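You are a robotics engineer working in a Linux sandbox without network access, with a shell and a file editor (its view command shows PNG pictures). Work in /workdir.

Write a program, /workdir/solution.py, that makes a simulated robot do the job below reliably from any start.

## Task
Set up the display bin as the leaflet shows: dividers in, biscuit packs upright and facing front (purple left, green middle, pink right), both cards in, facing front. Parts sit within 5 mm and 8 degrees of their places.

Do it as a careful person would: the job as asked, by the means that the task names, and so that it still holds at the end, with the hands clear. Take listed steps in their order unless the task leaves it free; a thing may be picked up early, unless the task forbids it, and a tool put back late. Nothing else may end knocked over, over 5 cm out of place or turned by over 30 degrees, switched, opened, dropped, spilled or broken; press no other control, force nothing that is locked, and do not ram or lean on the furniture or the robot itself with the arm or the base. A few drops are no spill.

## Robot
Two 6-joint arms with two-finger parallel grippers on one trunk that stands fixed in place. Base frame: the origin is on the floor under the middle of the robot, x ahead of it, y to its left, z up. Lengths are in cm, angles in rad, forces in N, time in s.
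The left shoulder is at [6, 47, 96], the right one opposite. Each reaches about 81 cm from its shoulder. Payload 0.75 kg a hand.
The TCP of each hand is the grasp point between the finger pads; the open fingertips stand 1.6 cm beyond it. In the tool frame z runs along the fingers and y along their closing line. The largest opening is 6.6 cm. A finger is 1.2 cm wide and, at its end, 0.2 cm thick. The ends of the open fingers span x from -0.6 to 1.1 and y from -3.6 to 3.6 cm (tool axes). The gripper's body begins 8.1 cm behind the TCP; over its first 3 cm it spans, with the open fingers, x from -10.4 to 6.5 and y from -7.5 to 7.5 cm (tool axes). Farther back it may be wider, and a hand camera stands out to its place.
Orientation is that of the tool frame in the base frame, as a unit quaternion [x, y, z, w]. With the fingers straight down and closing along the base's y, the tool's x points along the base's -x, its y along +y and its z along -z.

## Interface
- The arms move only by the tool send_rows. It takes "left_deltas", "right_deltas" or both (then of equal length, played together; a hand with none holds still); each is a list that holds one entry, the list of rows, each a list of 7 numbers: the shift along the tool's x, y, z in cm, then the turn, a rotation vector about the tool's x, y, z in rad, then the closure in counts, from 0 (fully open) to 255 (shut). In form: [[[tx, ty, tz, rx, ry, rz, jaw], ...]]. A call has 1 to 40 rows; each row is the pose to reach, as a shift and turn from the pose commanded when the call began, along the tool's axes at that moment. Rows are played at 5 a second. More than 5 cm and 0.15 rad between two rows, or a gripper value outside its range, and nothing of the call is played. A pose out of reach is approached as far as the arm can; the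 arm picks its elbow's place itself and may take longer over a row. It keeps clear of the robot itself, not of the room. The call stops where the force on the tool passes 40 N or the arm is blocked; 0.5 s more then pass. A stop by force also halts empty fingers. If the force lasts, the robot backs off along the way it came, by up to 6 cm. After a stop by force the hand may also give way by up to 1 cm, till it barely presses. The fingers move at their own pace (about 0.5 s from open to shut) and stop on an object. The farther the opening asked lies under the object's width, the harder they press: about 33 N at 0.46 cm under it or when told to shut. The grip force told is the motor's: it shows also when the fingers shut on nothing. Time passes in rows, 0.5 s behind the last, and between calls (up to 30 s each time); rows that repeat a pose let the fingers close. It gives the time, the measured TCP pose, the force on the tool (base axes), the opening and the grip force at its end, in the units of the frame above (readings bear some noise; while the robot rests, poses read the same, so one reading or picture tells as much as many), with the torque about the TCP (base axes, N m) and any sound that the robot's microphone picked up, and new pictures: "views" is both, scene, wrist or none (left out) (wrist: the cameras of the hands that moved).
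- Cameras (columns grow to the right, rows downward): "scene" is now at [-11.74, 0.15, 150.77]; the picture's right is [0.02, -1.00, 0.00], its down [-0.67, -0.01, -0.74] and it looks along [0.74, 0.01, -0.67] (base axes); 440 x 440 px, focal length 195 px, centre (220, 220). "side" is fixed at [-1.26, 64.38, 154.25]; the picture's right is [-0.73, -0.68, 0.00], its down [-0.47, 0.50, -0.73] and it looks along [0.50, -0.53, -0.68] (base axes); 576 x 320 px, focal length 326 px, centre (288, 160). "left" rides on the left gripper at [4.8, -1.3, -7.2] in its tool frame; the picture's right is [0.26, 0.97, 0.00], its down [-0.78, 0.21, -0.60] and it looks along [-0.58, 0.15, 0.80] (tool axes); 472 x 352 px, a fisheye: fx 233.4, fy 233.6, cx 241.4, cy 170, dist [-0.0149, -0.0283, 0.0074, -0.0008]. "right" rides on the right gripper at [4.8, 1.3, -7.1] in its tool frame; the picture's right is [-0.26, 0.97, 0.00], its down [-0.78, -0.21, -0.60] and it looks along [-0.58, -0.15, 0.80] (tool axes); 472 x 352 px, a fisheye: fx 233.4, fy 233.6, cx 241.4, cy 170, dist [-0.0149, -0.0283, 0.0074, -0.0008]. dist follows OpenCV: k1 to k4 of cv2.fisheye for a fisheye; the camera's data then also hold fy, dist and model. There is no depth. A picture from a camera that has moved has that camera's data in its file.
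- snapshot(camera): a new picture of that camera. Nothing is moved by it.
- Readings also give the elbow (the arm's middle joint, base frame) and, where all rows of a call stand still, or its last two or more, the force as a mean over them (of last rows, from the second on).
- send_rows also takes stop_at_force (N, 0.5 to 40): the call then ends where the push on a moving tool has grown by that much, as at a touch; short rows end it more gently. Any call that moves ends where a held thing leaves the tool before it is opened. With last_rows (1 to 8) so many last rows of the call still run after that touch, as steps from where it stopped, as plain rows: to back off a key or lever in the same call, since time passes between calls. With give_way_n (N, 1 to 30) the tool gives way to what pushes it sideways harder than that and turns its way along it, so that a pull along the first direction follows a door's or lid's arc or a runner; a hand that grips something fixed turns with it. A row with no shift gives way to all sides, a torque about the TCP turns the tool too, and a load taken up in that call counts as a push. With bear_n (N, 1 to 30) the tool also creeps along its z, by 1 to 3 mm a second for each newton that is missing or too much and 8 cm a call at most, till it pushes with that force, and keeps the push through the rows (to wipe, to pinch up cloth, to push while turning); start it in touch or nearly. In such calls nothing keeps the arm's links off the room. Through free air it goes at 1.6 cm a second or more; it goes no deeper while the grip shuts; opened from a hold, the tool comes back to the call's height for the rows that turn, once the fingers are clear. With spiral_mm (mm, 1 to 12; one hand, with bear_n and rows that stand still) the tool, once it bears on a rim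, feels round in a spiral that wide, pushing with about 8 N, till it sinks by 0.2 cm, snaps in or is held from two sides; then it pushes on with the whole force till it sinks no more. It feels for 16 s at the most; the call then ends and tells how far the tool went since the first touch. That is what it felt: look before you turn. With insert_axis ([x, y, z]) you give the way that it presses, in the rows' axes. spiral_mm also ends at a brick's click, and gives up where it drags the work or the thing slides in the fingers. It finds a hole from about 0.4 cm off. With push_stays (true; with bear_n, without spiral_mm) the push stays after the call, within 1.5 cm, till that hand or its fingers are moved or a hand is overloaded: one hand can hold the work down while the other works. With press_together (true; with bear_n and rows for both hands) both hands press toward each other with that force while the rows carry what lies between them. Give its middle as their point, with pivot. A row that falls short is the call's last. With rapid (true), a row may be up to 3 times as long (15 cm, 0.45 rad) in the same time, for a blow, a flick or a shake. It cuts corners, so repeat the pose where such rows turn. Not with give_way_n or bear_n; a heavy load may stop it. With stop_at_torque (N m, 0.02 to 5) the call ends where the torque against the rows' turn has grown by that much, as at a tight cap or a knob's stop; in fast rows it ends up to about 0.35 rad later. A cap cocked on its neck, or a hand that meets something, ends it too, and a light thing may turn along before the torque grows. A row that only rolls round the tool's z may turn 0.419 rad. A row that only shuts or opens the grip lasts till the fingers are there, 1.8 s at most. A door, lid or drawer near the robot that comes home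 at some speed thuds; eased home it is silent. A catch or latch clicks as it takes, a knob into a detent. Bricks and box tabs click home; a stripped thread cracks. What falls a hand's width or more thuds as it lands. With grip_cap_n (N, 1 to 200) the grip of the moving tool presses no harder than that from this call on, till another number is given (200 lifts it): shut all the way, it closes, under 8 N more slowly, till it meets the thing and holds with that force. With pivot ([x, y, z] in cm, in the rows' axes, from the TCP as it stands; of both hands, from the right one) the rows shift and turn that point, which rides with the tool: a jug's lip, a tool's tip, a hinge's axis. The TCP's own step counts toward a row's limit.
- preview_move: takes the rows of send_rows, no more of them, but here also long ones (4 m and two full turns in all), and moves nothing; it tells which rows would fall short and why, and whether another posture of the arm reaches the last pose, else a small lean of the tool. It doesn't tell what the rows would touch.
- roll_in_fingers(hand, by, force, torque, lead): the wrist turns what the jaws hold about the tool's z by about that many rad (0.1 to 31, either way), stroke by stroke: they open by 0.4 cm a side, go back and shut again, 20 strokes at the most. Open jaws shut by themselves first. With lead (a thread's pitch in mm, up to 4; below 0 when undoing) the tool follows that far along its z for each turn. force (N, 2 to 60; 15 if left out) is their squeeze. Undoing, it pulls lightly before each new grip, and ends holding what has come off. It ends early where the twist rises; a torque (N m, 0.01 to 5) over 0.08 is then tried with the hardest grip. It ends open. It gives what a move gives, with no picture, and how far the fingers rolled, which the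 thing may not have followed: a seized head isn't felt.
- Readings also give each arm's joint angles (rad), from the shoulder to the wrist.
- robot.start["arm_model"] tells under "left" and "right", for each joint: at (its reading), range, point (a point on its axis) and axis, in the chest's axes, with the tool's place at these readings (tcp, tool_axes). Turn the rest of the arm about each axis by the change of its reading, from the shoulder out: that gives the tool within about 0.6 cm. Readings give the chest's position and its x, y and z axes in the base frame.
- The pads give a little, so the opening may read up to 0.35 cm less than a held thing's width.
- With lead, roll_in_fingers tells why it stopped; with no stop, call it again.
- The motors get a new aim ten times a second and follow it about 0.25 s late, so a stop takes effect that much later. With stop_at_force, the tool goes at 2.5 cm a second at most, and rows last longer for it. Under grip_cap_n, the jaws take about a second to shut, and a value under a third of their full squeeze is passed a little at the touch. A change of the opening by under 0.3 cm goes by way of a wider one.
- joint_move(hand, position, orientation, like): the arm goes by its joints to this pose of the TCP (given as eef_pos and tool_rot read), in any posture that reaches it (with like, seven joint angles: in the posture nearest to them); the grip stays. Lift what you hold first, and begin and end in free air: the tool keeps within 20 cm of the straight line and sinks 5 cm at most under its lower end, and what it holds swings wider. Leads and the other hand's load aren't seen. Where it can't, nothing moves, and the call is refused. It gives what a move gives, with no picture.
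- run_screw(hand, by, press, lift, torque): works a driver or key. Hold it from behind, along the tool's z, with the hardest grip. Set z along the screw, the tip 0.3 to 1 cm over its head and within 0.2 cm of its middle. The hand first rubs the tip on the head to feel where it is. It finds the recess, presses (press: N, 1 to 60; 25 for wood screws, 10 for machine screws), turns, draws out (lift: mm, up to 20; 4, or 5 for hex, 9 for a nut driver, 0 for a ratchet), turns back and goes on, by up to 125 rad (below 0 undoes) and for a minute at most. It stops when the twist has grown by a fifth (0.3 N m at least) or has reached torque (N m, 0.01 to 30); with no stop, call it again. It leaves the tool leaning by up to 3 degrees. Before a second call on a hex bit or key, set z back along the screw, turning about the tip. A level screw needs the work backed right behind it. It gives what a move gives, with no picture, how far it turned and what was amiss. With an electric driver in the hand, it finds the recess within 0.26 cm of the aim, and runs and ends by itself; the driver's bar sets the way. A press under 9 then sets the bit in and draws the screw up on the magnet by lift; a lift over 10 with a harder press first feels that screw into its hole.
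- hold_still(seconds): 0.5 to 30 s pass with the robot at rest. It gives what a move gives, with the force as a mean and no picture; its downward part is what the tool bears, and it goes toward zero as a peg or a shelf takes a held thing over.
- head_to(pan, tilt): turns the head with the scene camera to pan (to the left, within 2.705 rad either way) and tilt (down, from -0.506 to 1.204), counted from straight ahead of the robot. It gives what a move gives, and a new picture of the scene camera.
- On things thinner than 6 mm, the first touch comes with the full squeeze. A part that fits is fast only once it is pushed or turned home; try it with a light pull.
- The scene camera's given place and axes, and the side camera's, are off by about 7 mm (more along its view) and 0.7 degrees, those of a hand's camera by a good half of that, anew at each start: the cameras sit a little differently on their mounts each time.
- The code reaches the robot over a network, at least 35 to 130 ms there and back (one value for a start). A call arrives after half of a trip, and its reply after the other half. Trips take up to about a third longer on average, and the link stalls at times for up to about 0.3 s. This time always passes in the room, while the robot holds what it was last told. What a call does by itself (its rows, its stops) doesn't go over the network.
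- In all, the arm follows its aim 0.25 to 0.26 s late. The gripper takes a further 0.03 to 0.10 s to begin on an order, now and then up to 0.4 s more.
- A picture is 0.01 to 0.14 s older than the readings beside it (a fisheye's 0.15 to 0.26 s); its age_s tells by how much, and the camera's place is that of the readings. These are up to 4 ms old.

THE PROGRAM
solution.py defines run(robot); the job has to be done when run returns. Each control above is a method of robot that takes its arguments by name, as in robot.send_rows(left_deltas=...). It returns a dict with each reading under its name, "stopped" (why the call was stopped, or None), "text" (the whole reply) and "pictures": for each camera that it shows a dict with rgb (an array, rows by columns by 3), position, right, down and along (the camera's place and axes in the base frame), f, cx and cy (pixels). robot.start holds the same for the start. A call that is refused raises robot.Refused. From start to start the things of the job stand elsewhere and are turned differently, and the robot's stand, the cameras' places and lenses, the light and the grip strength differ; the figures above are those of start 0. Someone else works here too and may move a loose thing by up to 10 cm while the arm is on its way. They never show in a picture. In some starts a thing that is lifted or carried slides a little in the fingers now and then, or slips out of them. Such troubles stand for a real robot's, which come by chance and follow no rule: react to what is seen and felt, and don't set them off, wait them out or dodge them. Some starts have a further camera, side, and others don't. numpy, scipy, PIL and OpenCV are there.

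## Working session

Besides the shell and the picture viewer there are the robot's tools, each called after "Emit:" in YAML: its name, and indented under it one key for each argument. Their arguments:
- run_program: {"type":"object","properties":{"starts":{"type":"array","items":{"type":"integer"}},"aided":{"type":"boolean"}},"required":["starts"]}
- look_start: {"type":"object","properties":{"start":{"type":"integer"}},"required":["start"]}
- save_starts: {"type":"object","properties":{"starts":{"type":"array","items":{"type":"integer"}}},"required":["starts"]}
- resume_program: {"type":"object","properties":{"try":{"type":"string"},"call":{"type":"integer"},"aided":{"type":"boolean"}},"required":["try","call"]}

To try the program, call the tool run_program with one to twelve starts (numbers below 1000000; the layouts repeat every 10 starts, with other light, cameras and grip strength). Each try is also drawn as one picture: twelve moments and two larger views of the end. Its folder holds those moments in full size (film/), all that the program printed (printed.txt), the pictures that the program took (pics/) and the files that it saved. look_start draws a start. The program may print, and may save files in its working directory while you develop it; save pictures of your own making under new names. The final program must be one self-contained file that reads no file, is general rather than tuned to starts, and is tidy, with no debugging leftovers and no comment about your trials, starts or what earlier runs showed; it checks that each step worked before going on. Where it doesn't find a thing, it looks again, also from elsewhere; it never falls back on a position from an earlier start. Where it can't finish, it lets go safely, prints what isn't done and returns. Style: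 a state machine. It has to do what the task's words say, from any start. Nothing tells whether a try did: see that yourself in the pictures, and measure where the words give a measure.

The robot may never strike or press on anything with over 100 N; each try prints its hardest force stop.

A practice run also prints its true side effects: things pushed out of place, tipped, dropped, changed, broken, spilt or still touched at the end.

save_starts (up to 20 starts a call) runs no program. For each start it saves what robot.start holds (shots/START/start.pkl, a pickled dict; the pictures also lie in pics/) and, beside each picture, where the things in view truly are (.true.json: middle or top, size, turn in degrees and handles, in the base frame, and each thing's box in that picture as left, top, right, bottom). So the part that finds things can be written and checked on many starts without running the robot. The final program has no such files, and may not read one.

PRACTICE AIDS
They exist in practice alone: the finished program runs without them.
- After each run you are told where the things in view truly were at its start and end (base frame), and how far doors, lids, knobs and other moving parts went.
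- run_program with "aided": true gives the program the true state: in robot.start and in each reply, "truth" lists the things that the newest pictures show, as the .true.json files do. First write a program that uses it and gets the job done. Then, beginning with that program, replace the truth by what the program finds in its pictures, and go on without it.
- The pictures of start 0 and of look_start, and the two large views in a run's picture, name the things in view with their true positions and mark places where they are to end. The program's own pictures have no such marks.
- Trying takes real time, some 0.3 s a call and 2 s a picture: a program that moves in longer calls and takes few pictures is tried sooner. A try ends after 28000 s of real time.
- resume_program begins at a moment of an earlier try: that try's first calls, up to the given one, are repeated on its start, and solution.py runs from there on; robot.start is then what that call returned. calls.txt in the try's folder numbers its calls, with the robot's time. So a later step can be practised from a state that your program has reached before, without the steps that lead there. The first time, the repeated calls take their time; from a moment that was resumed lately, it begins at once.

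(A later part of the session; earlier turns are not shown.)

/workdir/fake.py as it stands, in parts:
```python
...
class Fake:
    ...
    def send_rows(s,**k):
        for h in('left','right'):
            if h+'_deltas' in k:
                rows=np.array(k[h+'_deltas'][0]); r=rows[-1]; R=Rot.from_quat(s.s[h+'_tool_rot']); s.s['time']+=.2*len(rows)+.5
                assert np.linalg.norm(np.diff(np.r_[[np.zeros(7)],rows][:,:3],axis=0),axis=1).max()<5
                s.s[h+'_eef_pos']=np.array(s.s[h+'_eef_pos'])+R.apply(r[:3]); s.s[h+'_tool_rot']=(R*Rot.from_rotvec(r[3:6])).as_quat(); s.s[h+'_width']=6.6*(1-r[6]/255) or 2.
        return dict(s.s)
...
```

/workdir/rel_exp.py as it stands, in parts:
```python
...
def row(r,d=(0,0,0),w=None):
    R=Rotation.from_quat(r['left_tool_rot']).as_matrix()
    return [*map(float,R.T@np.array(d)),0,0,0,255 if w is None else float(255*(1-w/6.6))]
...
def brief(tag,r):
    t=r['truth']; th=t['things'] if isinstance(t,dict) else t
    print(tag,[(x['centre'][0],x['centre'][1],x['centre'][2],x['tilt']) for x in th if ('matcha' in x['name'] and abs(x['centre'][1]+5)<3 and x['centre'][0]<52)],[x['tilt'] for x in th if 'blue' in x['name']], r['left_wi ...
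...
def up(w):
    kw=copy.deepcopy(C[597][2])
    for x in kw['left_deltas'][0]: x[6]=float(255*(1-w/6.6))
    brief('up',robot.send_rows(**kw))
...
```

```bash
cd /workdir && cat src/b_arm.py && grep -n "def sight_display" -A42 src/f_room.py && grep -n "def best_fit" -A16 src/*.py && grep -n "def refit" -A14 src/f_room.py
```

```text
# ---------------------------------------------------------------- arms

UPPER_ARM, FOREARM, HAND, CRANK = 30.594, 30.0, 19.97, np.arctan(0.2)
LOWEST = np.array([-2.9, -1.2, 0.45, -2.7, 0.3, -2.95])
HIGHEST = np.array([2.9, 1.168, 2.7, 2.7, 2.1, 2.95])
WIDEST = 6.6
# How far the true arm may differ from its readings: joint zeros, joint sag, foot, hand, hand's tilt.
ERROR_SIZES = np.r_[np.radians([1.2, 0.5, 0.5, 3.0, 3.0, 3.0]), np.radians([0.3, 0.2, 0.15, 0.15]),
                    spread(0.4, 0.25), spread(0.1, 0.15), np.radians([0.3, 0.3, 0.3])]


def finger_hulls(width):
    """Corner points of the convex pieces of both fingers, in the tool frame."""
    tip = [(-0.15, 0, 1.65), (0.8, 0, 1.65), (0.8, 0.27, 1.65), (-0.15, 0.27, 1.65), (1.65, 1.95, -2.5),
           (1.65, 0.4, -2.5), (-3.0, 0.72, -6.1), (-3.0, 2.6, -6.1), (1.0, 0.72, -6.1), (1.0, 2.6, -6.1)]
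    root = [(1.6, 0.4, -2.4), (1.6, 2.0, -2.4), (2.3, 0.45, -3.7), (2.3, 2.2, -3.7), (2.45, 0.5, -4.7),
            (2.45, 2.4, -4.7), (1.5, 0.5, -7.0), (1.5, 3.0, -7.0), (-2.9, 0.7, -7.0), (-2.9, 3.0, -7.0)]
    return [(np.array(piece) + [0, width / 2, 0]) * [1, side, 1] for side in (1, -1) for piece in (tip, root)]


def finger_skin(spacing):
    """Points along the edges of a shut finger on the +y side."""
    corners = [[(-0.15, 0, 1.65), (-3.0, 0.72, -6.1)], [(-0.15, 0.27, 1.65), (-3.0, 2.6, -6.1)],
               [(0.8, 0, 1.65), (1.65, 0.4, -2.5), (2.45, 0.5, -4.7)],
               [(0.8, 0.27, 1.65), (1.65, 1.95, -2.5), (2.45, 2.4, -4.7)]]
    return np.concatenate([np.linspace(a, b, int(abs(a[2] - b[2]) / spacing) + 1)
                           for line in corners for a, b in zip(line, line[1:])])


def fingers(opening, finger=finger_skin(0.5)):
    return np.r_[finger + [0, opening / 2, 0], (finger + [0, opening / 2, 0]) * [1, -1, 1]]


FINGER_BODY = Solids.box([-3.0, 0, -7.0], [2.45, 3.0, 1.65],
                         [([-7.75, 0, 2.85], [-0.15, 0, 1.65]), ([0, 4.15, 1.68], [0, 0.27, 1.65])])
# The rail, the bracket, the motor and the camera of a hand, and the forearm.
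HAND_BOXES = (([-3.4, -7.5, -11.5], [3.2, 7.5, -6.8]), ([-10.6, -2.8, -15], [0, 2.8, -8]),
              ([-4, -4.5, -22], [4.5, 4.5, -8]), ([3, -3, -10], [6.5, 3, -6.2]))
FOREARM_BOX = ([-5, -6, -3], [5, 6, 33])
HAND_SKIN = np.concatenate([skin(*box, 3.5) for box in HAND_BOXES])
HAND_BODY = sum((Solids.box(*box) for box in HAND_BOXES), Solids())
FOREARM_SKIN, FOREARM_BODY = skin(*FOREARM_BOX, 5.1), Solids.box(*FOREARM_BOX)


def finger_bodies(opening):
    finger = FINGER_BODY.at(shift(y=opening / 2))
    return finger + finger.at(np.diag([1.0, -1, 1, 1]))


class Arm:
    """One arm: its kinematics, what is known of its errors, and its moves."""

    def __init__(self, robot, side):
        self.robot, self.side = robot, side
        self.sign = 1.0 if side == "left" else -1.0
        start = robot.start
        self.shoulder = np.add(start["arm_model"][side]["point"][1], np.round(start["chest position"], 1))
        self.error = np.zeros(len(ERROR_SIZES))
        self.aim, self.lost, self.held, self.partner = None, True, None, None
        self.way = np.zeros(6)
        self.opening = WIDEST
        self.note(start)
        self.goal = self.q
        picture = start["pictures"][side]
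        axes = Rotation.from_matrix(np.stack([picture[key] for key in ("right", "down", "along")], 1))
        self.lens = Lens(picture)
        self.mount = inv(self.read_pose(self.q)) @ frame(axes.as_matrix(), picture["position"])

    def note(self, reply):
        R = Rotation.from_quat(reply[self.side + "_tool_rot"]).as_matrix()
        self.q = self.solve(frame(R, reply[self.side + "_eef_pos"]))
        self.width = reply[self.side + "_width"]
        if self.held:
            self.held.pose = self.pose @ self.held.grasp

    def links(self, q):
        """The frames of the turned shoulder, the forearm at the elbow, the wrist and the tool."""
        swung = frame(rot([0, 0, q[0]]), self.shoulder)
        elbow = swung @ frame(rot([0, q[1], 0])) @ frame(rot([0, q[2], 0]), [6.0, 0, 30.0])
        wrist = elbow @ frame(rot([0, 0, q[3]]), [0, 0, FOREARM]) @ frame(rot([0, q[4], 0]))
        return swung, elbow, wrist, wrist @ frame(rot([0, 0, q[5]]), [0, 0, HAND])

    def read_pose(self, q):
        return self.links(q)[3]

    def solve(self, pose):
        """The joint angles at which the motors read this pose."""
        x, y, z = pose[:3, 3] - HAND * pose[:3, 2] - self.shoulder
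        bend = np.arccos(np.clip((x * x + y * y + z * z - UPPER_ARM ** 2 - FOREARM ** 2)
                                 / (2 * UPPER_ARM * FOREARM), -1, 1))
        swing = np.arctan2(y, x)
        lean = np.arctan2(np.hypot(x, y), z) - np.arctan2(FOREARM * np.sin(bend), UPPER_ARM + FOREARM * np.cos(bend))
        M = (rot([0, 0, swing]) @ rot([0, lean + bend, 0])).T @ pose[:3, :3]
        return np.array([swing, lean - CRANK, bend + CRANK, np.arctan2(M[1, 2], M[0, 2]),
                         np.arccos(np.clip(M[2, 2], -1, 1)), np.arctan2(M[2, 1], -M[2, 0])])

    def loads(self, q):
        """Gravity's share on the shoulder, the elbow and the two first wrist joints."""
        swung, elbow, wrist, _ = self.links(q)
        hand = np.cross(wrist[:3, 2], [0, 0, -1.0])
        out = swung[:3, 0]
        shoulder = 0.02 * (elbow[:3, 3] - self.shoulder) @ out + 0.42 * elbow[:3, 2] @ out + 0.09 * hand @ swung[:3, 1]
        return np.array([shoulder, hand @ swung[:3, 1], hand @ elbow[:3, 2], hand @ wrist[:3, 1]])

    def true_pose(self, q, error=None):
        e = (self.error if error is None else error) * ERROR_SIZES
        sag = np.r_[0, e[6:10] * (self.loads(q) - [0.8, 0.4, 0, 0.4]), 0]
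        swung, _, _, tool = self.links(q + e[:6] + sag)
        foot = frame(p=self.shoulder)
        pose = foot @ from_six(e[10:16]) @ inv(foot) @ tool @ from_six(e[16:22])
        return frame(rot(swung[:3, :3] @ e[22:25]) @ pose[:3, :3], pose[:3, 3])

    @property
    def pose(self):
        return self.true_pose(self.q)

    def skin(self, q):
        """Points on the forearm, the hand and what it holds."""
        parts = [HAND_SKIN, fingers(self.width)]
        if self.held:
            parts.append(carry(self.held.grasp, self.held.skin))
        return np.r_[carry(self.true_pose(q), np.concatenate(parts)), carry(self.links(q)[1], FOREARM_SKIN)]

    def body(self, q=None):
        """The solids of the forearm and the hand, as they stand or at the given joint angles."""
        q = self.q if q is None else q
        return (HAND_BODY + finger_bodies(self.width)).at(self.true_pose(q)) + FOREARM_BODY.at(self.links(q)[1])

    def joints_for(self, pose, slack=0.0):
        """Joint angles that truly bring the tool to the pose, or None where it is out of reach."""
        zeros = self.error[:6] * ERROR_SIZES[:6]
        aim = pose
        for _ in range(3):
            q = self.solve(aim) - zeros
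            if (q < LOWEST - slack - 0.15).any() or (q > HIGHEST + slack + 0.15).any():
                return None
            miss = pose @ inv(self.true_pose(q))
            aim = miss @ aim
        q = self.solve(aim) - zeros
        inside = (q > LOWEST - slack).all() and (q < HIGHEST + slack).all()
        return q if inside else None

    def reserve(self, pose):
        """About how many cm the pose lies inside the arm's reach; below zero outside it."""
        q = self.solve(pose) - self.error[:6] * ERROR_SIZES[:6]
        wrist = np.linalg.norm(pose[:3, 3] - HAND * pose[:3, 2] - self.shoulder)
        return min(59.8 - wrist, 30 * (HIGHEST - q).min(), 30 * np.delete(q - LOWEST, 2).min())

    def over(self, pose, cm):
        """The pose raised, and drawn toward the shoulder as far as the arm's reach asks for."""
        pose = raised(pose, cm)
        return shift(*unit((self.shoulder - pose[:3, 3]) * [1, 1, 0]) * np.clip(-self.reserve(pose), 0, 2.5)) @ pose

    def command(self, q, way):
        """The pose to ask for so that the joints, moving the given ways, come to rest at q."""
        load = self.loads(q)
        sag = np.array([0, 1 + 25 * load[0], 5.4 + 3.6 * load[1], 9.5 * load[2], 1 + 4.6 * load[3], 0])
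        friction = np.array([1.7, 2.8 + 13.7 * load[0], 7.2 + 2.1 * load[1], 2.3, 3.0, 3.3])
        asked = q + (way * friction - sag) / 1000
        asked[1] = min(asked[1], HIGHEST[1] + 0.02)
        asked[2] = max(asked[2], 0.3)
        return self.read_pose(asked)

    def sync(self):
        """Makes the commanded pose known again; the hand has to be in free air."""
        aim = self.command(self.q, np.zeros(6))
        position, orientation = aim[:3, 3].tolist(), Rotation.from_matrix(aim[:3, :3]).as_quat().tolist()
        try:
            self.note(self.robot.joint_move(hand=self.side, position=position, orientation=orientation))
        except self.robot.Refused:
            aim = self.read_pose(self.q)
        self.aim, self.goal, self.way, self.lost = aim, self.q, np.zeros(6), False

    def send(self, aims, **options):
        """Plays commanded poses as rows. Returns whether all were played."""
        poses = []
        for aim in aims:
            last = poses[-1] if poses else self.aim
            cm, degrees = apart(last, aim)
            count = int(max(cm / 4.6, degrees / 8.0)) + 1
            poses += [blend(last, aim, (i + 1) / count) for i in range(count)]
        jaw = 255 * (1 - self.opening / WIDEST)
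        while poses:
            rows = [to_six(inv(self.aim) @ pose) for pose in poses[:40]]
            count = next((i for i, row in enumerate(rows) if np.linalg.norm(row[3:]) > 2.0), len(rows))
            rows = [[*map(float, row), float(jaw)] for row in rows[:count]]
            reply = self.robot.send_rows(**{self.side + "_deltas": [rows]}, **options)
            self.note(reply)
            self.aim, poses = poses[count - 1], poses[count:]
            if reply["stopped"] or "out of reach" in reply["text"]:
                # That resets the commanded poses of both hands.
                for arm in (self, self.partner):
                    arm.note(reply)
                    arm.aim, arm.goal, arm.way, arm.lost = arm.command(arm.q, np.zeros(6)), arm.q, np.zeros(6), True
                return False
        return True

    def follow(self, path, **options):
        """Moves through a list of joint angles, making up for the joints' sag and friction."""
        aims = []
        for q in path:
            self.way = np.clip(self.way + (q - self.goal) / 0.002, -1, 1)
            self.goal = q
            aims.append(self.command(q, self.way))
        return self.send(aims, **options)

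    def joint_path(self, q, start=None):
        start = self.goal if start is None else start
        count = int(np.max(np.abs(q - start) * [16, 16, 12, 9, 9, 8])) + 2
        parts = np.arange(1, count + 1) / count
        return [start + (q - start) * part for part in 0.5 * parts + 0.25 * (1 - np.cos(np.pi * parts))]

    def lines(self, poses, step):
        """Moves along straight lines through the poses, by so many cm a row."""
        path = []
        for start, end in zip([self.true_pose(self.goal), *poses], poses):
            cm, degrees = apart(start, end)
            count = int(max(cm / step, degrees / (5 * step))) + 1
            path += [self.joints_for(blend(start, end, (i + 1) / count), 0.05) for i in range(count)]
        if any(q is None for q in path):
            raise Trouble(f"the {self.side} hand cannot reach along its way")
        if not self.follow(path):
            raise Trouble(f"the {self.side} hand was stopped")

    def line(self, pose, step=1.5):
        self.lines([pose], step)

    def haul(self, pose):
        """Goes level to the pose against a steady drag, asking for as much more as the hand has lagged."""
        start, way = self.pose, unit((pose - self.pose)[:3, 3] * [1, 1, 0])
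        offset = (self.true_pose(self.goal) - start)[:3, 3]
        for part in [*np.linspace(0, 1, int(apart(start, pose)[0] / 1.2) + 2)[1:], 1, 1, 1]:
            lag = np.clip((self.true_pose(self.goal) - self.pose)[:3, 3] @ way, 0, 2.5)
            self.line(shift(*offset + (lag - offset @ way) * way) @ blend(start, pose, part), 0.5)
            if (pose - self.pose)[:3, 3] @ way < 0.2:
                return

    def miss(self, pose, points):
        """How far points that ride with the tool are from where they would be with the tool at the pose."""
        return np.linalg.norm(carry(self.pose, points) - carry(pose, points), axis=1).max()

    def settle(self, pose, tolerance, points=((0, 0, 1.0),), tries=5):
        """Corrects the hand's place by its readings."""
        q, extra = self.joints_for(pose, 0.04), np.zeros(6)
        for _ in range(tries):
            if q is None or self.miss(pose, points) < tolerance:
                break
            left = q - self.q
            extra = np.where(extra * left > 0, extra, 0) + 0.35 * left
            self.goal, self.way = q, np.clip(left / 0.002, -1, 1)
            self.send([self.command(q + extra, self.way)])

    def grip(self, opening, force=None):
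        self.opening = opening
        self.send([self.aim], **({} if force is None else {"grip_cap_n": force}))


336:    def sight_display(self, view, cm):
337-        """The pose of the bin with the plates in it, up to so many cm from where it is thought to be, or None."""
338-        plates = {place: thing for place, thing in self.placed.items() if place.kind in PLATES}
339-        members, screens = [(place.kind, place.seat) for place in plates], self.screens(view.arm, plates.values())
340-        starts = [self.bin.pose]
341-        if cm and members:
342-            moves = slides(cm, 0.8, min(3 * cm, 20))
343-            starts += list(seek(group_shape(members), [view], self.bin.pose, moves, 0.4, screens))
344-        shape, sigma = group_shape([("bin", np.eye(4)), *members]), spread([1.5, 1.5, 0.15], [0.4, 0.4, 6])
345-        fit = best_fit(Fit(shape, [view], start, sigma, (9, 6, 5, 5), [screens]) for start in starts)
346-        print("  display %.2f/%d" % (fit.score, fit.count), (to_six(inv(self.bin.pose) @ fit.pose) * [10, 10, 10, 57, 57, 57]).round(1))
347-        return self.level(fit.pose) if fit.score > 0.45 and fit.hits > 40 else None
348-
349-    def move_bin(self, pose):
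350-        self.calibration.release(self.bin)
351-        self.bin.pose = self.level(pose)
352-        self.follow_bin()
353-
354-    def move_rack(self, pose):
355-        self.rack.pose = self.level(pose)
356-        for index, plate in self.stock.items():
357-            plate.pose = self.rack.pose @ groove(index)
358-
359-    def follow_bin(self):
360-        for place, thing in self.placed.items():
361-            thing.pose = self.bin.pose @ place.seat
362-
363-    def sight_rack(self, views, cm):
364-        """Fits the rack, and then each plate that is still in it, to pictures. Returns whether it showed."""
365-        left = list(self.stock if self.rack else range(len(STOCK)))
366-        shape = group_shape([("rack", np.eye(4))] + [(STOCK[index], groove(index)) for index in left])
367-        guesses = [self.rack.pose] if self.rack else [guess for view in views for guess in spot_rack(view, self.table)]
368-        sigma = spread([2, 2, 0.2], [0.7, 0.7, 10])
369-        fit = best_fit(Fit(shape, views, start, sigma, (10, 7, 5, 4, 4))
370-                       for guess in guesses[:2] for start in seek(shape, views, guess, slides(cm, 1.0, 24), 0.8))
371-        if fit is None or fit.score < 0.37 or fit.hits < 30:
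372-            return False
373-        self.rack = self.rack or Thing("rack", fit.pose)
374-        self.stock = {index: Thing(STOCK[index], fit.pose) for index in left}
375-        self.move_rack(fit.pose)
376-        fit = self.refit(self.rack, views, spread([0.5, 0.5, 0.1], [0.3, 0.3, 3]), (7, 5, 3))
377-        print("  rack %.2f/%d" % (fit.score, fit.count), (to_six(inv(self.rack.pose) @ fit.pose) * [10, 10, 10, 57, 57, 57]).round(1))
378-        if fit.score > 0.6 and fit.hits > 30:
src/c_vision.py:213:def best_fit(fits):
src/c_vision.py-214-    return max(fits, key=lambda fit: fit.hits, default=None)
src/c_vision.py-215-
src/c_vision.py-216-
src/c_vision.py-217-def sharpness(edges, eye, sigma):
src/c_vision.py-218-    """How well these edges, seen from the eye (both in the thing's frame), pin down a pose that is known to sigma."""
src/c_vision.py-219-    lines = edges.points - eye
src/c_vision.py-220-    normals = unit(np.cross(lines, edges.along)) * (100 / np.linalg.norm(lines, axis=1))[:, None]
src/c_vision.py-221-    J = np.c_[normals, np.cross(edges.points, normals)] * sigma
src/c_vision.py-222-    return np.linalg.slogdet(np.eye(6) + J.T @ J)[1] / 2
src/c_vision.py-223-
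src/c_vision.py-224-
src/c_vision.py-225-def seek(shape, views, guess, moves, width, screens=None):
src/c_vision.py-226-    """The three best of many moves of a guess, judged by the contrast this far to both sides of the shape's edges."""
src/c_vision.py-227-    scores = np.zeros(len(moves))
src/c_vision.py-228-    for view in views:
src/c_vision.py-229-        edges = shape(carry(inv(guess), view.eye), view)
473:    def refit(self, thing, views, sigma, reaches, starts=()):
474-        """The best fit of a thing, from where it is thought to be or from the given poses."""
475-        ribs = RIBS.at(self.bin.pose) if self.bin else Solids()
476-        screens = [self.screens(view.arm, [thing]) + ribs for view in views]
477-        return best_fit(Fit(thing.shape, views, start, sigma, reaches, screens)
478-                        for start in list(starts) or [thing.pose])
479-
```

```bash
cd /workdir && cat rel.py; cat rel_exp.py; cat rel_n; cat build.py
```

```text
import pickle, numpy as np
L=pickle.load(open('/workdir/runs/063_start1105/log.pkl','rb')); C={c[0]:c for c in L['calls']}
def show(tag,r):
    t=r['truth']; th=t['things'] if isinstance(t,dict) else t
    print(tag,[(x['centre'],x['tilt']) for x in th if ('matcha' in x['name'] and abs(x['centre'][1]+5)<3) or 'divider' in x['name']], r['left_width'], r['left_eef_pos'], r['left_wrist_force'])
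def run(robot):
    exec(open('/workdir/rel_exp.py').read(), dict(globals(),robot=robot))
import copy
k=int(open('/workdir/rel_n').read()); open('/workdir/rel_n','w').write(str(k+1))
from scipy.spatial.transform import Rotation
def row(r,d=(0,0,0),w=None):
    R=Rotation.from_quat(r['left_tool_rot']).as_matrix()
    return [*map(float,R.T@np.array(d)),0,0,0,255 if w is None else float(255*(1-w/6.6))]
print('variant',k)
if k==0:
    r=robot.send_rows(**C[595][2]); r=robot.hold_still(seconds=2); show('still',r)
    for w in (2.36,2.7,3.05,3.4):
        r=robot.send_rows(left_deltas=[[row(r,w=w)]]); show(w,r)
if k==1:
    kw=copy.deepcopy(C[595][2]); kw['left_deltas'][0]=kw['left_deltas'][0][:-1]
    r=robot.send_rows(**kw); show('higher',r); show('open',robot.send_rows(**C[596][2]))
if k==2:
    r=robot.send_rows(**C[595][2]); r=robot.send_rows(left_deltas=[[row(r,(-0.3,0,0))]]); show('front',r); show('open',robot.send_rows(**C[596][2]))
def brief(tag,r):
    t=r['truth']; th=t['things'] if isinstance(t,dict) else t
    print(tag,[(x['centre'][0],x['centre'][1],x['centre'][2],x['tilt']) for x in th if ('matcha' in x['name'] and abs(x['centre'][1]+5)<3 and x['centre'][0]<52)],[x['tilt'] for x in th if 'blue' in x['name']], r['left_width'], r['left_eef_pos'], 't%.1f'%r['time'])
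def cycle(r,lift):
    r=robot.send_rows(left_deltas=[[row(r)]],grip_cap_n=8)
    if lift: r=robot.send_rows(left_deltas=[[row(r,(0,0,lift))]]); brief(' lifted',r)
    r=robot.send_rows(left_deltas=[[row(r,w=2.64)]]); brief('fast, lift %.1f'%lift,r)
    if lift: r=robot.send_rows(left_deltas=[[row(r,(0,0,-lift),w=2.64)]])
    return r
if k==3:
    r=robot.send_rows(**C[595][2]); brief('down',r)
    r=robot.send_rows(left_deltas=[[row(r,w=w) for w in (1.9,2.0,2.1,2.2,2.3,2.4,2.5,2.6)]]); brief('ramp',r)
    for lift in (0,0,0,0.8,0.8,0.8): r=cycle(r,lift)
if k==4:
    r=robot.send_rows(**C[595][2]); brief('down',r)
    r=robot.send_rows(left_deltas=[[row(r)]],grip_cap_n=1.5); brief('cap %s'%r['left_gripper_force'],r)
    r=robot.send_rows(left_deltas=[[row(r,w=2.64)]]); brief('open',r)
    for lift in (0.8,0.8,0,0): r=cycle(r,lift)
def up(w):
    kw=copy.deepcopy(C[597][2])
    for x in kw['left_deltas'][0]: x[6]=float(255*(1-w/6.6))
    brief('up',robot.send_rows(**kw))
if k in (5,6,7,8):
    r=robot.send_rows(**C[595][2]); brief('down',r); w={5:2.64,6:2.37,7:2.37,8:2.2}[k]
    r=robot.send_rows(left_deltas=[[row(r,w=w)]],**({'grip_cap_n':200} if k<7 else {})); brief('open %s'%r['left_gripper_force'],r); up(w)
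    if k==5:
        for cap in (8,200,8,200):
            ws=[]
            for i in range(5):
                robot.send_rows(left_deltas=[[row(r,w=2.0)]],grip_cap_n=cap); t=robot.hold_still(seconds=0.5)['time']
                q=robot.send_rows(left_deltas=[[row(r,w=2.6)]]); ws.append((q['left_width'],round(q['time']-t,1)))
            print(cap,ws)
9"""build.py [final] [resume=RUN:CALL] [exp=FILE] [stop=EXPR] [quiet]"""
import sys, glob
from devtools import source
opt=dict((a.split('=',1)+[1])[:2] for a in sys.argv[1:]); s=source()
import re
if 'final' in opt:
    s=re.sub(r'(?m)^ +(if fit: )?print\("(  |placed|push from).*\n','',s)
else:
    res=None
    if 'resume' in opt:
        r,c=opt['resume'].split(':'); res=sorted(glob.glob(f'/workdir/runs/{r}*/snaps/{int(c):04d}_*.pkl'))[-1]; print(res)
    s+=f'\nRESUME={res!r}\nSTOP={opt.get("stop")!r}\nVERBOSE={"quiet" not in opt}\nLIMIT={opt.get("limit",400)}\n'+open('/workdir/devtail.py').read()
    if 'exp' in opt: s+='\n'+open(opt['exp']).read()
compile(s,'solution.py','exec'); open('/workdir/solution.py','w').write(s); print(len(s.split('\n')),'lines')
```

```bash
cd /workdir && cat >> rel_exp.py <<'EOF'
if k>=9:
    r=robot.send_rows(**C[595][2]); brief('down',r); d={9:0.6,10:0.8,11:0.45,12:0.7,13:1.0,14:0.6}.get(k,0.7)
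    r=robot.send_rows(left_deltas=[[row(r,(0,0,-d/2)),row(r,(0,0,-d))]]); brief('further %.2f %s'%(d,r['left_wrist_force']),r)
    r=robot.send_rows(left_deltas=[[row(r,w=2.64)]]); brief('open',r); up(2.64)
EOF
cp rel.py solution.py; cat rel_n; python t80.py 063_start1105 2>&1 | tail -20; cat t80.py
```

```text
91105 356 r blue tip 0.43 1.19 0.09 tilt 35 roll -0.1 yaw -0.0 w 2.66 clear 0.53 0.13 0.44 gap 3.2 me t90 nb 91>90
1105 483 l blue tip -0.20 0.88 0.04 tilt 33 roll -0.3 yaw 1.6 w 2.63 clear 0.54 0.08 0.35 gap 3.2 me t89 nb 91>87
1105 671 r matc tip 0.18 0.70 0.08 tilt 33 roll 0.2 yaw 0.1 w 2.66 clear 0.55 0.11 0.38 gap 3.1 me t90 nb 90>90
1105 630 l matc tip -0.32 0.83 0.06 tilt 33 roll -0.5 yaw 1.5 w 2.66 clear 0.59 0.13 0.40 gap 3.2 me t90 nb 89>75
1105 596 l matc tip -0.39 0.64 0.12 tilt 32 roll -0.1 yaw 1.0 w 2.63 clear 0.60 0.15 0.45 gap 3.2 me t89 nb 91>70
1105 393 r blue tip 0.35 1.01 0.11 tilt 33 roll -0.1 yaw 0.1 w 2.66 clear 0.69 0.24 0.50 gap 3.1 me t90 nb 90>89
1105 557 r matc tip 0.32 1.05 0.11 tilt 33 roll -0.1 yaw 1.3 w 2.70 clear 0.82 0.37 0.57 gap 3.2 me t90 nb 90>88
from show import *
g={}; load_src(g); globals().update({k:v for k,v in g.items() if k[0]!='_'})
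from scipy.spatial import ConvexHull
def surf(width):
    out=[]
    for H in finger_hulls(width):
        h=ConvexHull(H); w=np.array([(a,b,1-a-b) for a in np.linspace(0,1,40) for b in np.linspace(0,1,40) if a+b<=1])
        out+= [w@H[s] for s in h.simplices]
    return np.concatenate(out)
S0=surf(0.0)
def clear(grip,width,lift=0.3):
    P=S0+np.outer(np.sign(S0[:,1]+1e-9),[0,width/2,0]); P=carry(grip,P)+[0,lift,0]
    P=P[P[:,2]<0]; d=-P[:,2]
    rim=(abs(P[:,0])<3.8)&(P[:,1]<2.9); core=(abs(P[:,0])<2.6)&(P[:,1]<1.9)
    return 3.2-d[rim].max(), 2.2-(d[core].max() if core.any() else 0), (3.2-d-pillow(P[:,0],P[:,1]))[rim].min()
if __name__=='__main__':
  rows=[]
  for run in sys.argv[1:]:
    r=Run(run); notes=r.log['notes']; job=r.job(-1,g); room=job.room
    for i,(n,side,fn,before,goal,way,q,cmd,held) in enumerate(notes):
        if fn=='grip' and held is not None and n-1 in r.calls and 'truth' in r.calls[n][3]:
            w0=r.calls[n-1][3].get(side+'_width'); w1=r.calls[n][3][side+'_width']
            if w0 is None or not(1.8<w0<2.3 and 0.3<w1-w0<0.9): continue
            T=lambda k:(lambda t:t['things'] if isinstance(t,dict) else t)(r.calls[k][3]['truth'])
            A,B=T(n-1),T(n); tcp=np.array(r.calls[n][3][side+'_eef_pos'])
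            pk=[x for x in A if 'pack' in x['name'] and x['centre'][2]>76.5]
            me=[x for x in pk if np.hypot(*(np.array(x['centre'][:2])-tcp[:2]))<2.6 and x['centre'][2]>77.25]
            me=max(me,key=lambda x:x['centre'][2],default=None)
            if me is None: continue
            nb=[x for x in pk if 2<x['centre'][0]-me['centre'][0]<4.2 and abs(x['centre'][1]-me['centre'][1])<1.5]
            if not nb: continue
            nb=nb[0]; nb2=min((x for x in B if x['name']==nb['name']),key=lambda x:np.linalg.norm(np.array(x['centre'])-nb['centre']))
            pl=min(room.placed,key=lambda p:np.linalg.norm((room.bin.pose@p.seat)[:3,3]-me['centre'])); grip=inv(room.placed[pl].grasp)
            tip=carry(grip,TIP)
            rows.append((clear(grip,w1,me['centre'][2]-77.3)[0],run[-4:],n,side[0],nb['name'][:4],'tip %.2f %.2f %.2f'%tuple(tip),'tilt %.0f'%np.degrees(np.arccos(-grip[1,2])),'roll %.1f'%np.degrees(np.arcsin(grip[2,2])),'yaw %.1f'%np.degrees(np.arcsin(grip[2,0])),'w %.2f'%w1,'clear %.2f %.2f %.2f'%clear(grip,w1,me['centre'][2]-77.3),'gap %.1f'%(nb['centre'][0]-me['centre'][0]),'me t%d'%me['tilt'],'nb %d>%d'%(nb['tilt'],nb2['tilt'])))
  for x in sorted(rows): print(*x[1:])
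```

Emit:
resume_program:
  try: "063_start1105"
  call: 594
  aided: true

```text
start 1105: the program ran to its end; ended at 1123 s after 4 calls; force stops 0; side effects: none; picture: runs/074_start1105/film.png
truly, at the start (base frame, cm): bin divider middle [65.7, -36.3, 77.6], turned -98.0 degrees; bin divider middle [68.7, -36.7, 77.6], turned -98.0 degrees; price ticket middle [62.6, -35.9, 77.0], turned -98.0 degrees; header card middle [71.7, -37.1, 78.2], turned -98.0 degrees; blueberry biscuit pack middle [66.0, -53.1, 75.0], turned 118.0 degrees; blueberry biscuit pack middle [35.5, 9.8, 75.0], turned -62.0 degrees; blueberry biscuit pack middle [63.5, 28.0, 75.0], turned -92.0 degrees; blueberry biscuit pack middle [32.7, -31.2, 75.0], turned -129.0 degrees; blueberry biscuit pack middle [45.7, 15.6, 75.0], turned -75.0 degrees; matcha biscuit pack middle [51.7, -36.8, 75.0], turned -76.0 degrees; matcha biscuit pack middle [55.5, 21.0, 75.0], turned -94.0 degrees; matcha biscuit pack middle [53.3, -53.9, 75.0], turned -56.0 degrees; matcha biscuit pack middle [52.4, 34.7, 75.0], turned -81.0 degrees; matcha biscuit pack middle [64.6, 41.6, 75.0], turned -96.0 degrees; strawberry biscuit pack middle [43.3, 28.7, 75.0], turned -92.0 degrees; strawberry biscuit pack middle [45.6, -25.3, 75.0], turned -90.0 degrees
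truly, at the end (base frame, cm): bin divider middle [47.6, -0.9, 77.5], turned -179.0 degrees; bin divider middle [47.8, -9.7, 77.5], turned -179.0 degrees; price ticket middle [57.9, -35.7, 77.0], turned -100.0 degrees; header card middle [67.3, -37.3, 78.2], turned -100.0 degrees; blueberry biscuit pack middle [41.0, 3.4, 77.3], turned -89.0 degrees; blueberry biscuit pack middle [44.3, 3.1, 77.3], turned -89.0 degrees; blueberry biscuit pack middle [50.7, 3.4, 77.3], turned -89.0 degrees; blueberry biscuit pack middle [53.8, 3.4, 77.3], turned -89.0 degrees; blueberry biscuit pack middle [47.4, 3.4, 77.3], turned -89.0 degrees; matcha biscuit pack middle [41.1, -38.7, 75.0], turned -91.0 degrees; matcha biscuit pack middle [54.0, -5.2, 77.3], turned -89.0 degrees; matcha biscuit pack middle [47.6, -5.4, 77.3], turned -89.0 degrees; matcha biscuit pack middle [51.1, -5.0, 77.2], turned -89.0 degrees; matcha biscuit pack middle [64.6, 41.6, 75.0], turned -96.0 degrees; strawberry biscuit pack middle [43.3, 28.7, 75.0], turned -92.0 degrees; strawberry biscuit pack middle [45.6, -25.3, 75.0], turned -90.0 degrees
variant 9
down [(47.6, -5.3, 77.8, 89), (50.8, -4.9, 77.3, 91)] [90, 88, 88, 90, 90] 2.04 [48.05, -4.26, 80.9] t1118.2
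further 0.60 [-4.7, 5.2, 3.0] [(47.6, -5.4, 77.3, 90), (50.8, -4.9, 77.3, 91)] [90, 88, 88, 90, 90] 2.04 [48.04, -4.35, 80.44] t1119.2
open [(47.6, -5.4, 77.3, 90), (51.1, -5.0, 77.2, 75)] [90, 88, 88, 90, 90] 2.66 [48.04, -4.56, 80.41] t1120.8
up [(47.6, -5.4, 77.3, 90), (51.1, -5.0, 77.2, 75)] [90, 88, 88, 90, 90] 2.66 [47.89, -4.43, 86.35] t1123.0
```

```bash
cd /workdir && python - <<'EOF'
s=open('rel_exp.py').read(); s=s[:s.index('if k>=9:')]
s+='''
def lean(r,deg,w=None,d=(0,0,0)):
    """about the pack's bottom; + = top goes back"""
    R=Rotation.from_quat(r['left_tool_rot']).as_matrix(); v=np.radians(deg)*np.array([0,1.,0])
    arm=np.array([0,0,6.0]); sh=Rotation.from_rotvec(v).apply(arm)-arm+np.array(d)
    return [*map(float,R.T@sh),*map(float,R.T@v),255 if w is None else float(255*(1-w/6.6))]
if k==10:
    r=robot.send_rows(**C[595][2]); brief('down',r)
    for i in range(9):
        r=robot.send_rows(left_deltas=[[lean(r,1.0)]]); brief('back %d'%(i+1),r)
if k>10:
    r=robot.send_rows(**C[595][2]); brief('down',r); deg,dx,w=eval(open('/workdir/rel_v').read())[k]
    if deg or dx: r=robot.send_rows(left_deltas=[[lean(r,deg/2,d=(dx/2,0,0)),lean(r,deg,d=(dx,0,0))]]); brief('lean %s %s'%(deg,dx),r)
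    r=robot.send_rows(left_deltas=[[row(r,w=w)]]); brief('open',r); up(w)
'''
open('rel_exp.py','w').write(s)
open('rel_v','w').write("{11:(-4,0,2.64),12:(0,-0.6,2.64),13:(-3,0,2.5),14:(0,0,2.48)}")
EOF
cat rel_n; grep -n "^PACK\|^CORE\|^RIB\|^PITCH\|^SLOT\|def pillow" -A1 src/d_shapes.py | head -30
```

```text
105:PACK, CORE = np.array([3.8, 2.9, 1.05]), np.array([2.6, 1.9, 1.0])
6-# Half sizes of the flat parts, and the kind of edge that they make.
--
28:PITCH, RIB, EAVE, RIDGE, RIB_END, SLOT = 3.2, 0.43, 2.655, 3.48, 12.71, 4.265
29-# A corner of the bin's floor, and the heights at which parts stand and at which the walls end.
--
46:def pillow(x, y):
47-    """Half the thickness of a pack."""
--
171:RIBS = sum((Solids.box([x - RIB, -RIB_END, 0], [x + RIB, RIB_END, RIDGE],
172-                       [([s * (RIDGE - EAVE), 0, RIB], [x, 0, RIDGE]) for s in (1, -1)])
```

Emit:
resume_program:
  try: "063_start1105"
  call: 594
  aided: true

```text
start 1105: the program ran to its end; ended at 1126 s after 10 calls; force stops 0; side effects: w matcha2 is still touched; picture: runs/075_start1105/film.png
truly, at the start (base frame, cm): bin divider middle [65.7, -36.3, 77.6], turned -98.0 degrees; bin divider middle [68.7, -36.7, 77.6], turned -98.0 degrees; price ticket middle [62.6, -35.9, 77.0], turned -98.0 degrees; header card middle [71.7, -37.1, 78.2], turned -98.0 degrees; blueberry biscuit pack middle [66.0, -53.1, 75.0], turned 118.0 degrees; blueberry biscuit pack middle [35.5, 9.8, 75.0], turned -62.0 degrees; blueberry biscuit pack middle [63.5, 28.0, 75.0], turned -92.0 degrees; blueberry biscuit pack middle [32.7, -31.2, 75.0], turned -129.0 degrees; blueberry biscuit pack middle [45.7, 15.6, 75.0], turned -75.0 degrees; matcha biscuit pack middle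 [51.7, -36.8, 75.0], turned -76.0 degrees; matcha biscuit pack middle [55.5, 21.0, 75.0], turned -94.0 degrees; matcha biscuit pack middle [53.3, -53.9, 75.0], turned -56.0 degrees; matcha biscuit pack middle [52.4, 34.7, 75.0], turned -81.0 degrees; matcha biscuit pack middle [64.6, 41.6, 75.0], turned -96.0 degrees; strawberry biscuit pack middle [43.3, 28.7, 75.0], turned -92.0 degrees; strawberry biscuit pack middle [45.6, -25.3, 75.0], turned -90.0 degrees
truly, at the end (base frame, cm): bin divider middle [47.6, -0.9, 77.5], turned -179.0 degrees; bin divider middle [47.8, -9.6, 77.5], turned -179.0 degrees; price ticket middle [57.9, -35.7, 77.0], turned -100.0 degrees; header card middle [67.3, -37.3, 78.2], turned -100.0 degrees; blueberry biscuit pack middle [41.0, 3.4, 77.3], turned -89.0 degrees; blueberry biscuit pack middle [44.3, 3.1, 77.3], turned -89.0 degrees; blueberry biscuit pack middle [50.7, 3.4, 77.3], turned -89.0 degrees; blueberry biscuit pack middle [53.8, 3.4, 77.3], turned -89.0 degrees; blueberry biscuit pack middle [47.4, 3.4, 77.3], turned -89.0 degrees; matcha biscuit pack middle [41.1, -38.7, 75.0], turned -91.0 degrees; matcha biscuit pack middle [54.0, -5.2, 77.3], turned -89.0 degrees; matcha biscuit pack middle [48.3, -5.7, 78.9], turned -88.0 degrees; matcha biscuit pack middle [50.8, -5.0, 77.3], turned -89.0 degrees; matcha biscuit pack middle [64.6, 41.6, 75.0], turned -96.0 degrees; strawberry biscuit pack middle [43.3, 28.7, 75.0], turned -92.0 degrees; strawberry biscuit pack middle [45.6, -25.3, 75.0], turned -90.0 degrees
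variant 10
down [(47.6, -5.3, 77.8, 89), (50.8, -4.9, 77.3, 91)] [90, 88, 88, 90, 90] 2.04 [48.06, -4.2, 80.89] t1118.2
back 1 [(47.7, -5.5, 77.8, 89), (50.8, -4.9, 77.3, 91)] [90, 88, 88, 90, 90] 2.04 [48.12, -4.45, 80.95] t1119.1
back 2 [(47.7, -5.6, 77.6, 88), (50.8, -4.9, 77.3, 91)] [90, 88, 88, 90, 90] 2.04 [48.12, -4.59, 80.77] t1120.0
back 3 [(47.7, -5.7, 77.7, 87), (50.8, -4.9, 77.3, 91)] [90, 88, 88, 90, 90] 2.04 [48.18, -4.67, 80.87] t1121.0
back 4 [(47.7, -5.6, 77.6, 86), (50.8, -4.9, 77.3, 91)] [90, 88, 88, 90, 90] 2.04 [48.19, -4.59, 80.73] t1121.8
back 5 [(47.7, -5.5, 77.6, 85), (50.8, -4.9, 77.3, 91)] [90, 88, 88, 90, 90] 2.04 [48.29, -4.58, 80.84] t1122.7
back 6 [(47.8, -5.6, 77.7, 84), (50.8, -4.9, 77.3, 90)] [90, 88, 88, 90, 90] 2.04 [48.31, -4.66, 80.87] t1123.5
back 7 [(47.8, -5.6, 77.7, 83), (50.8, -4.9, 77.3, 89)] [90, 88, 88, 90, 90] 2.04 [48.39, -4.69, 80.92] t1124.4
back 8 [(47.8, -5.6, 77.8, 82), (50.8, -5.0, 77.3, 88)] [90, 88, 88, 90, 90] 2.04 [48.43, -4.78, 80.99] t1125.2
back 9 [(48.2, -5.7, 78.8, 81), (50.8, -5.0, 77.3, 87)] [90, 88, 88, 90, 90] 2.04 [48.79, -4.88, 82.02] t1126.0
```

```bash
cd /workdir && echo "{11:(-3,0,2.64),12:(0,0,2.48),13:(-2.5,0,2.5),14:(-4,0,2.5)}" > rel_v; cat rel_n; sed -n 1,60p src/e_world.py
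```

```text
11# ---------------------------------------------------------------- what is known


class Thing:
    """Something of the job.

    While a hand holds it, grasp is its pose in the tool frame. rest is the height of its middle when it lies
    flat, credit grows with each picture that shows it, and setbacks counts the troubles that it has given.
    """

    def __init__(self, kind, pose):
        self.kind, self.pose, self.grasp = kind, pose, None
        self.rest = 1.03 if kind in FLAVOURS else 0.15 if kind in PLATES else 0.0
        self.credit = self.setbacks = 0
        self.way_round_known = True

    @property
    def shape(self):
        return SHAPES[self.kind] if self.way_round_known else plate_shape(self.kind)

    @property
    def skin(self):
        return skin(*BOXES[self.kind], 2.0)

    @property
    def half(self):
        return np.asarray(BOXES[self.kind][1])

    @property
    def flip(self):
        """The turn that brings a lying thing's z up."""
        return turn("x", 0 if self.pose[2, 2] > 0 else 180)

    @property
    def lying(self):
        return self.pose @ self.flip

    @property
    def by_edges(self):
        """Whether it is held by two edges and not by its faces."""
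        return abs(self.grasp[1, 2]) < 0.7

    @property
    def width(self):
        """The thing's size along the closing line of the hand that holds it."""
        return 2 * self.half[1 if self.by_edges else 2]

    @property
    def solids(self):
        return SOLIDS[self.kind].at(self.pose)


class Calibration:
    """A Kalman filter over both arms' errors, the table's height and the things that lie still on it."""

    def __init__(self, arms, table):
        self.arms, self.marks = arms, []
        self.fixed = len(arms) * len(ERROR_SIZES) + 1
        self.mean = np.r_[np.zeros(self.fixed - 1), table]
        self.cov = np.eye(self.fixed)
```

Emit:
resume_program:
  try: "063_start1105"
  call: 594
  aided: true

```text
start 1105: the program ran to its end; ended at 1123 s after 4 calls; force stops 0; side effects: none; picture: runs/076_start1105/film.png
truly, at the start (base frame, cm): bin divider middle [65.7, -36.3, 77.6], turned -98.0 degrees; bin divider middle [68.7, -36.7, 77.6], turned -98.0 degrees; price ticket middle [62.6, -35.9, 77.0], turned -98.0 degrees; header card middle [71.7, -37.1, 78.2], turned -98.0 degrees; blueberry biscuit pack middle [66.0, -53.1, 75.0], turned 118.0 degrees; blueberry biscuit pack middle [35.5, 9.8, 75.0], turned -62.0 degrees; blueberry biscuit pack middle [63.5, 28.0, 75.0], turned -92.0 degrees; blueberry biscuit pack middle [32.7, -31.2, 75.0], turned -129.0 degrees; blueberry biscuit pack middle [45.7, 15.6, 75.0], turned -75.0 degrees; matcha biscuit pack middle [51.7, -36.8, 75.0], turned -76.0 degrees; matcha biscuit pack middle [55.5, 21.0, 75.0], turned -94.0 degrees; matcha biscuit pack middle [53.3, -53.9, 75.0], turned -56.0 degrees; matcha biscuit pack middle [52.4, 34.7, 75.0], turned -81.0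 degrees; matcha biscuit pack middle [64.6, 41.6, 75.0], turned -96.0 degrees; strawberry biscuit pack middle [43.3, 28.7, 75.0], turned -92.0 degrees; strawberry biscuit pack middle [45.6, -25.3, 75.0], turned -90.0 degrees
truly, at the end (base frame, cm): bin divider middle [47.6, -0.9, 77.5], turned -179.0 degrees; bin divider middle [47.8, -9.7, 77.5], turned -179.0 degrees; price ticket middle [57.9, -35.7, 77.0], turned -100.0 degrees; header card middle [67.3, -37.3, 78.2], turned -100.0 degrees; blueberry biscuit pack middle [41.0, 3.4, 77.3], turned -89.0 degrees; blueberry biscuit pack middle [44.3, 3.1, 77.3], turned -89.0 degrees; blueberry biscuit pack middle [50.7, 3.4, 77.3], turned -89.0 degrees; blueberry biscuit pack middle [53.8, 3.4, 77.3], turned -89.0 degrees; blueberry biscuit pack middle [47.4, 3.4, 77.3], turned -89.0 degrees; matcha biscuit pack middle [41.1, -38.7, 75.0], turned -91.0 degrees; matcha biscuit pack middle [54.0, -5.2, 77.3], turned -89.0 degrees; matcha biscuit pack middle [47.6, -5.5, 77.3], turned -89.0 degrees; matcha biscuit pack middle [51.0, -5.0, 77.3], turned -89.0 degrees; matcha biscuit pack middle [64.6, 41.6, 75.0], turned -96.0 degrees; strawberry biscuit pack middle [43.3, 28.7, 75.0], turned -92.0 degrees; strawberry biscuit pack middle [45.6, -25.3, 75.0], turned -90.0 degrees
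variant 11
down [(47.6, -5.3, 77.8, 89), (50.8, -4.9, 77.3, 91)] [90, 88, 88, 90, 90] 2.04 [48.05, -4.25, 80.95] t1118.2
lean -3 0 [(47.6, -5.5, 77.3, 91), (50.8, -4.9, 77.3, 91)] [90, 88, 88, 90, 90] 2.07 [48.0, -4.4, 80.36] t1119.2
open [(47.6, -5.5, 77.3, 91), (51.0, -5.0, 77.3, 83)] [90, 88, 88, 90, 90] 2.63 [47.72, -4.36, 80.12] t1120.8
up [(47.6, -5.5, 77.3, 91), (51.0, -5.0, 77.3, 83)] [90, 88, 88, 90, 90] 2.63 [47.23, -4.32, 86.98] t1123.0
```

Emit:
resume_program:
  try: "063_start1105"
  call: 594
  aided: true

```text
start 1105: the program ran to its end; ended at 1122 s after 3 calls; force stops 0; side effects: none; picture: runs/077_start1105/film.png
truly, at the start (base frame, cm): bin divider middle [65.7, -36.3, 77.6], turned -98.0 degrees; bin divider middle [68.7, -36.7, 77.6], turned -98.0 degrees; price ticket middle [62.6, -35.9, 77.0], turned -98.0 degrees; header card middle [71.7, -37.1, 78.2], turned -98.0 degrees; blueberry biscuit pack middle [66.0, -53.1, 75.0], turned 118.0 degrees; blueberry biscuit pack middle [35.5, 9.8, 75.0], turned -62.0 degrees; blueberry biscuit pack middle [63.5, 28.0, 75.0], turned -92.0 degrees; blueberry biscuit pack middle [32.7, -31.2, 75.0], turned -129.0 degrees; blueberry biscuit pack middle [45.7, 15.6, 75.0], turned -75.0 degrees; matcha biscuit pack middle [51.7, -36.8, 75.0], turned -76.0 degrees; matcha biscuit pack middle [55.5, 21.0, 75.0], turned -94.0 degrees; matcha biscuit pack middle [53.3, -53.9, 75.0], turned -56.0 degrees; matcha biscuit pack middle [52.4, 34.7, 75.0], turned -81.0 degrees; matcha biscuit pack middle [64.6, 41.6, 75.0], turned -96.0 degrees; strawberry biscuit pack middle [43.3, 28.7, 75.0], turned -92.0 degrees; strawberry biscuit pack middle [45.6, -25.3, 75.0],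 turned -90.0 degrees
truly, at the end (base frame, cm): bin divider middle [47.6, -0.9, 77.5], turned -179.0 degrees; bin divider middle [47.8, -9.7, 77.5], turned -179.0 degrees; price ticket middle [57.9, -35.7, 77.0], turned -100.0 degrees; header card middle [67.3, -37.3, 78.2], turned -100.0 degrees; blueberry biscuit pack middle [41.0, 3.4, 77.3], turned -89.0 degrees; blueberry biscuit pack middle [44.3, 3.1, 77.3], turned -89.0 degrees; blueberry biscuit pack middle [50.7, 3.4, 77.3], turned -89.0 degrees; blueberry biscuit pack middle [53.8, 3.4, 77.3], turned -89.0 degrees; blueberry biscuit pack middle [47.4, 3.4, 77.3], turned -89.0 degrees; matcha biscuit pack middle [41.1, -38.7, 75.0], turned -91.0 degrees; matcha biscuit pack middle [54.0, -5.2, 77.3], turned -89.0 degrees; matcha biscuit pack middle [47.7, -5.4, 77.3], turned -89.0 degrees; matcha biscuit pack middle [51.1, -5.0, 77.2], turned -89.0 degrees; matcha biscuit pack middle [64.6, 41.6, 75.0], turned -96.0 degrees; strawberry biscuit pack middle [43.3, 28.7, 75.0], turned -92.0 degrees; strawberry biscuit pack middle [45.6, -25.3, 75.0], turned -90.0 degrees
variant 12
down [(47.6, -5.3, 77.8, 89), (50.8, -4.9, 77.3, 91)] [90, 88, 88, 90, 90] 2.04 [48.07, -4.23, 80.93] t1118.2
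open [(47.7, -5.4, 77.3, 85), (51.1, -5.0, 77.2, 72)] [90, 88, 88, 90, 90] 2.52 [48.15, -4.38, 80.97] t1119.7
up [(47.7, -5.4, 77.3, 85), (51.1, -5.0, 77.2, 72)] [90, 88, 88, 90, 90] 2.52 [47.91, -4.43, 86.99] t1122.0
```

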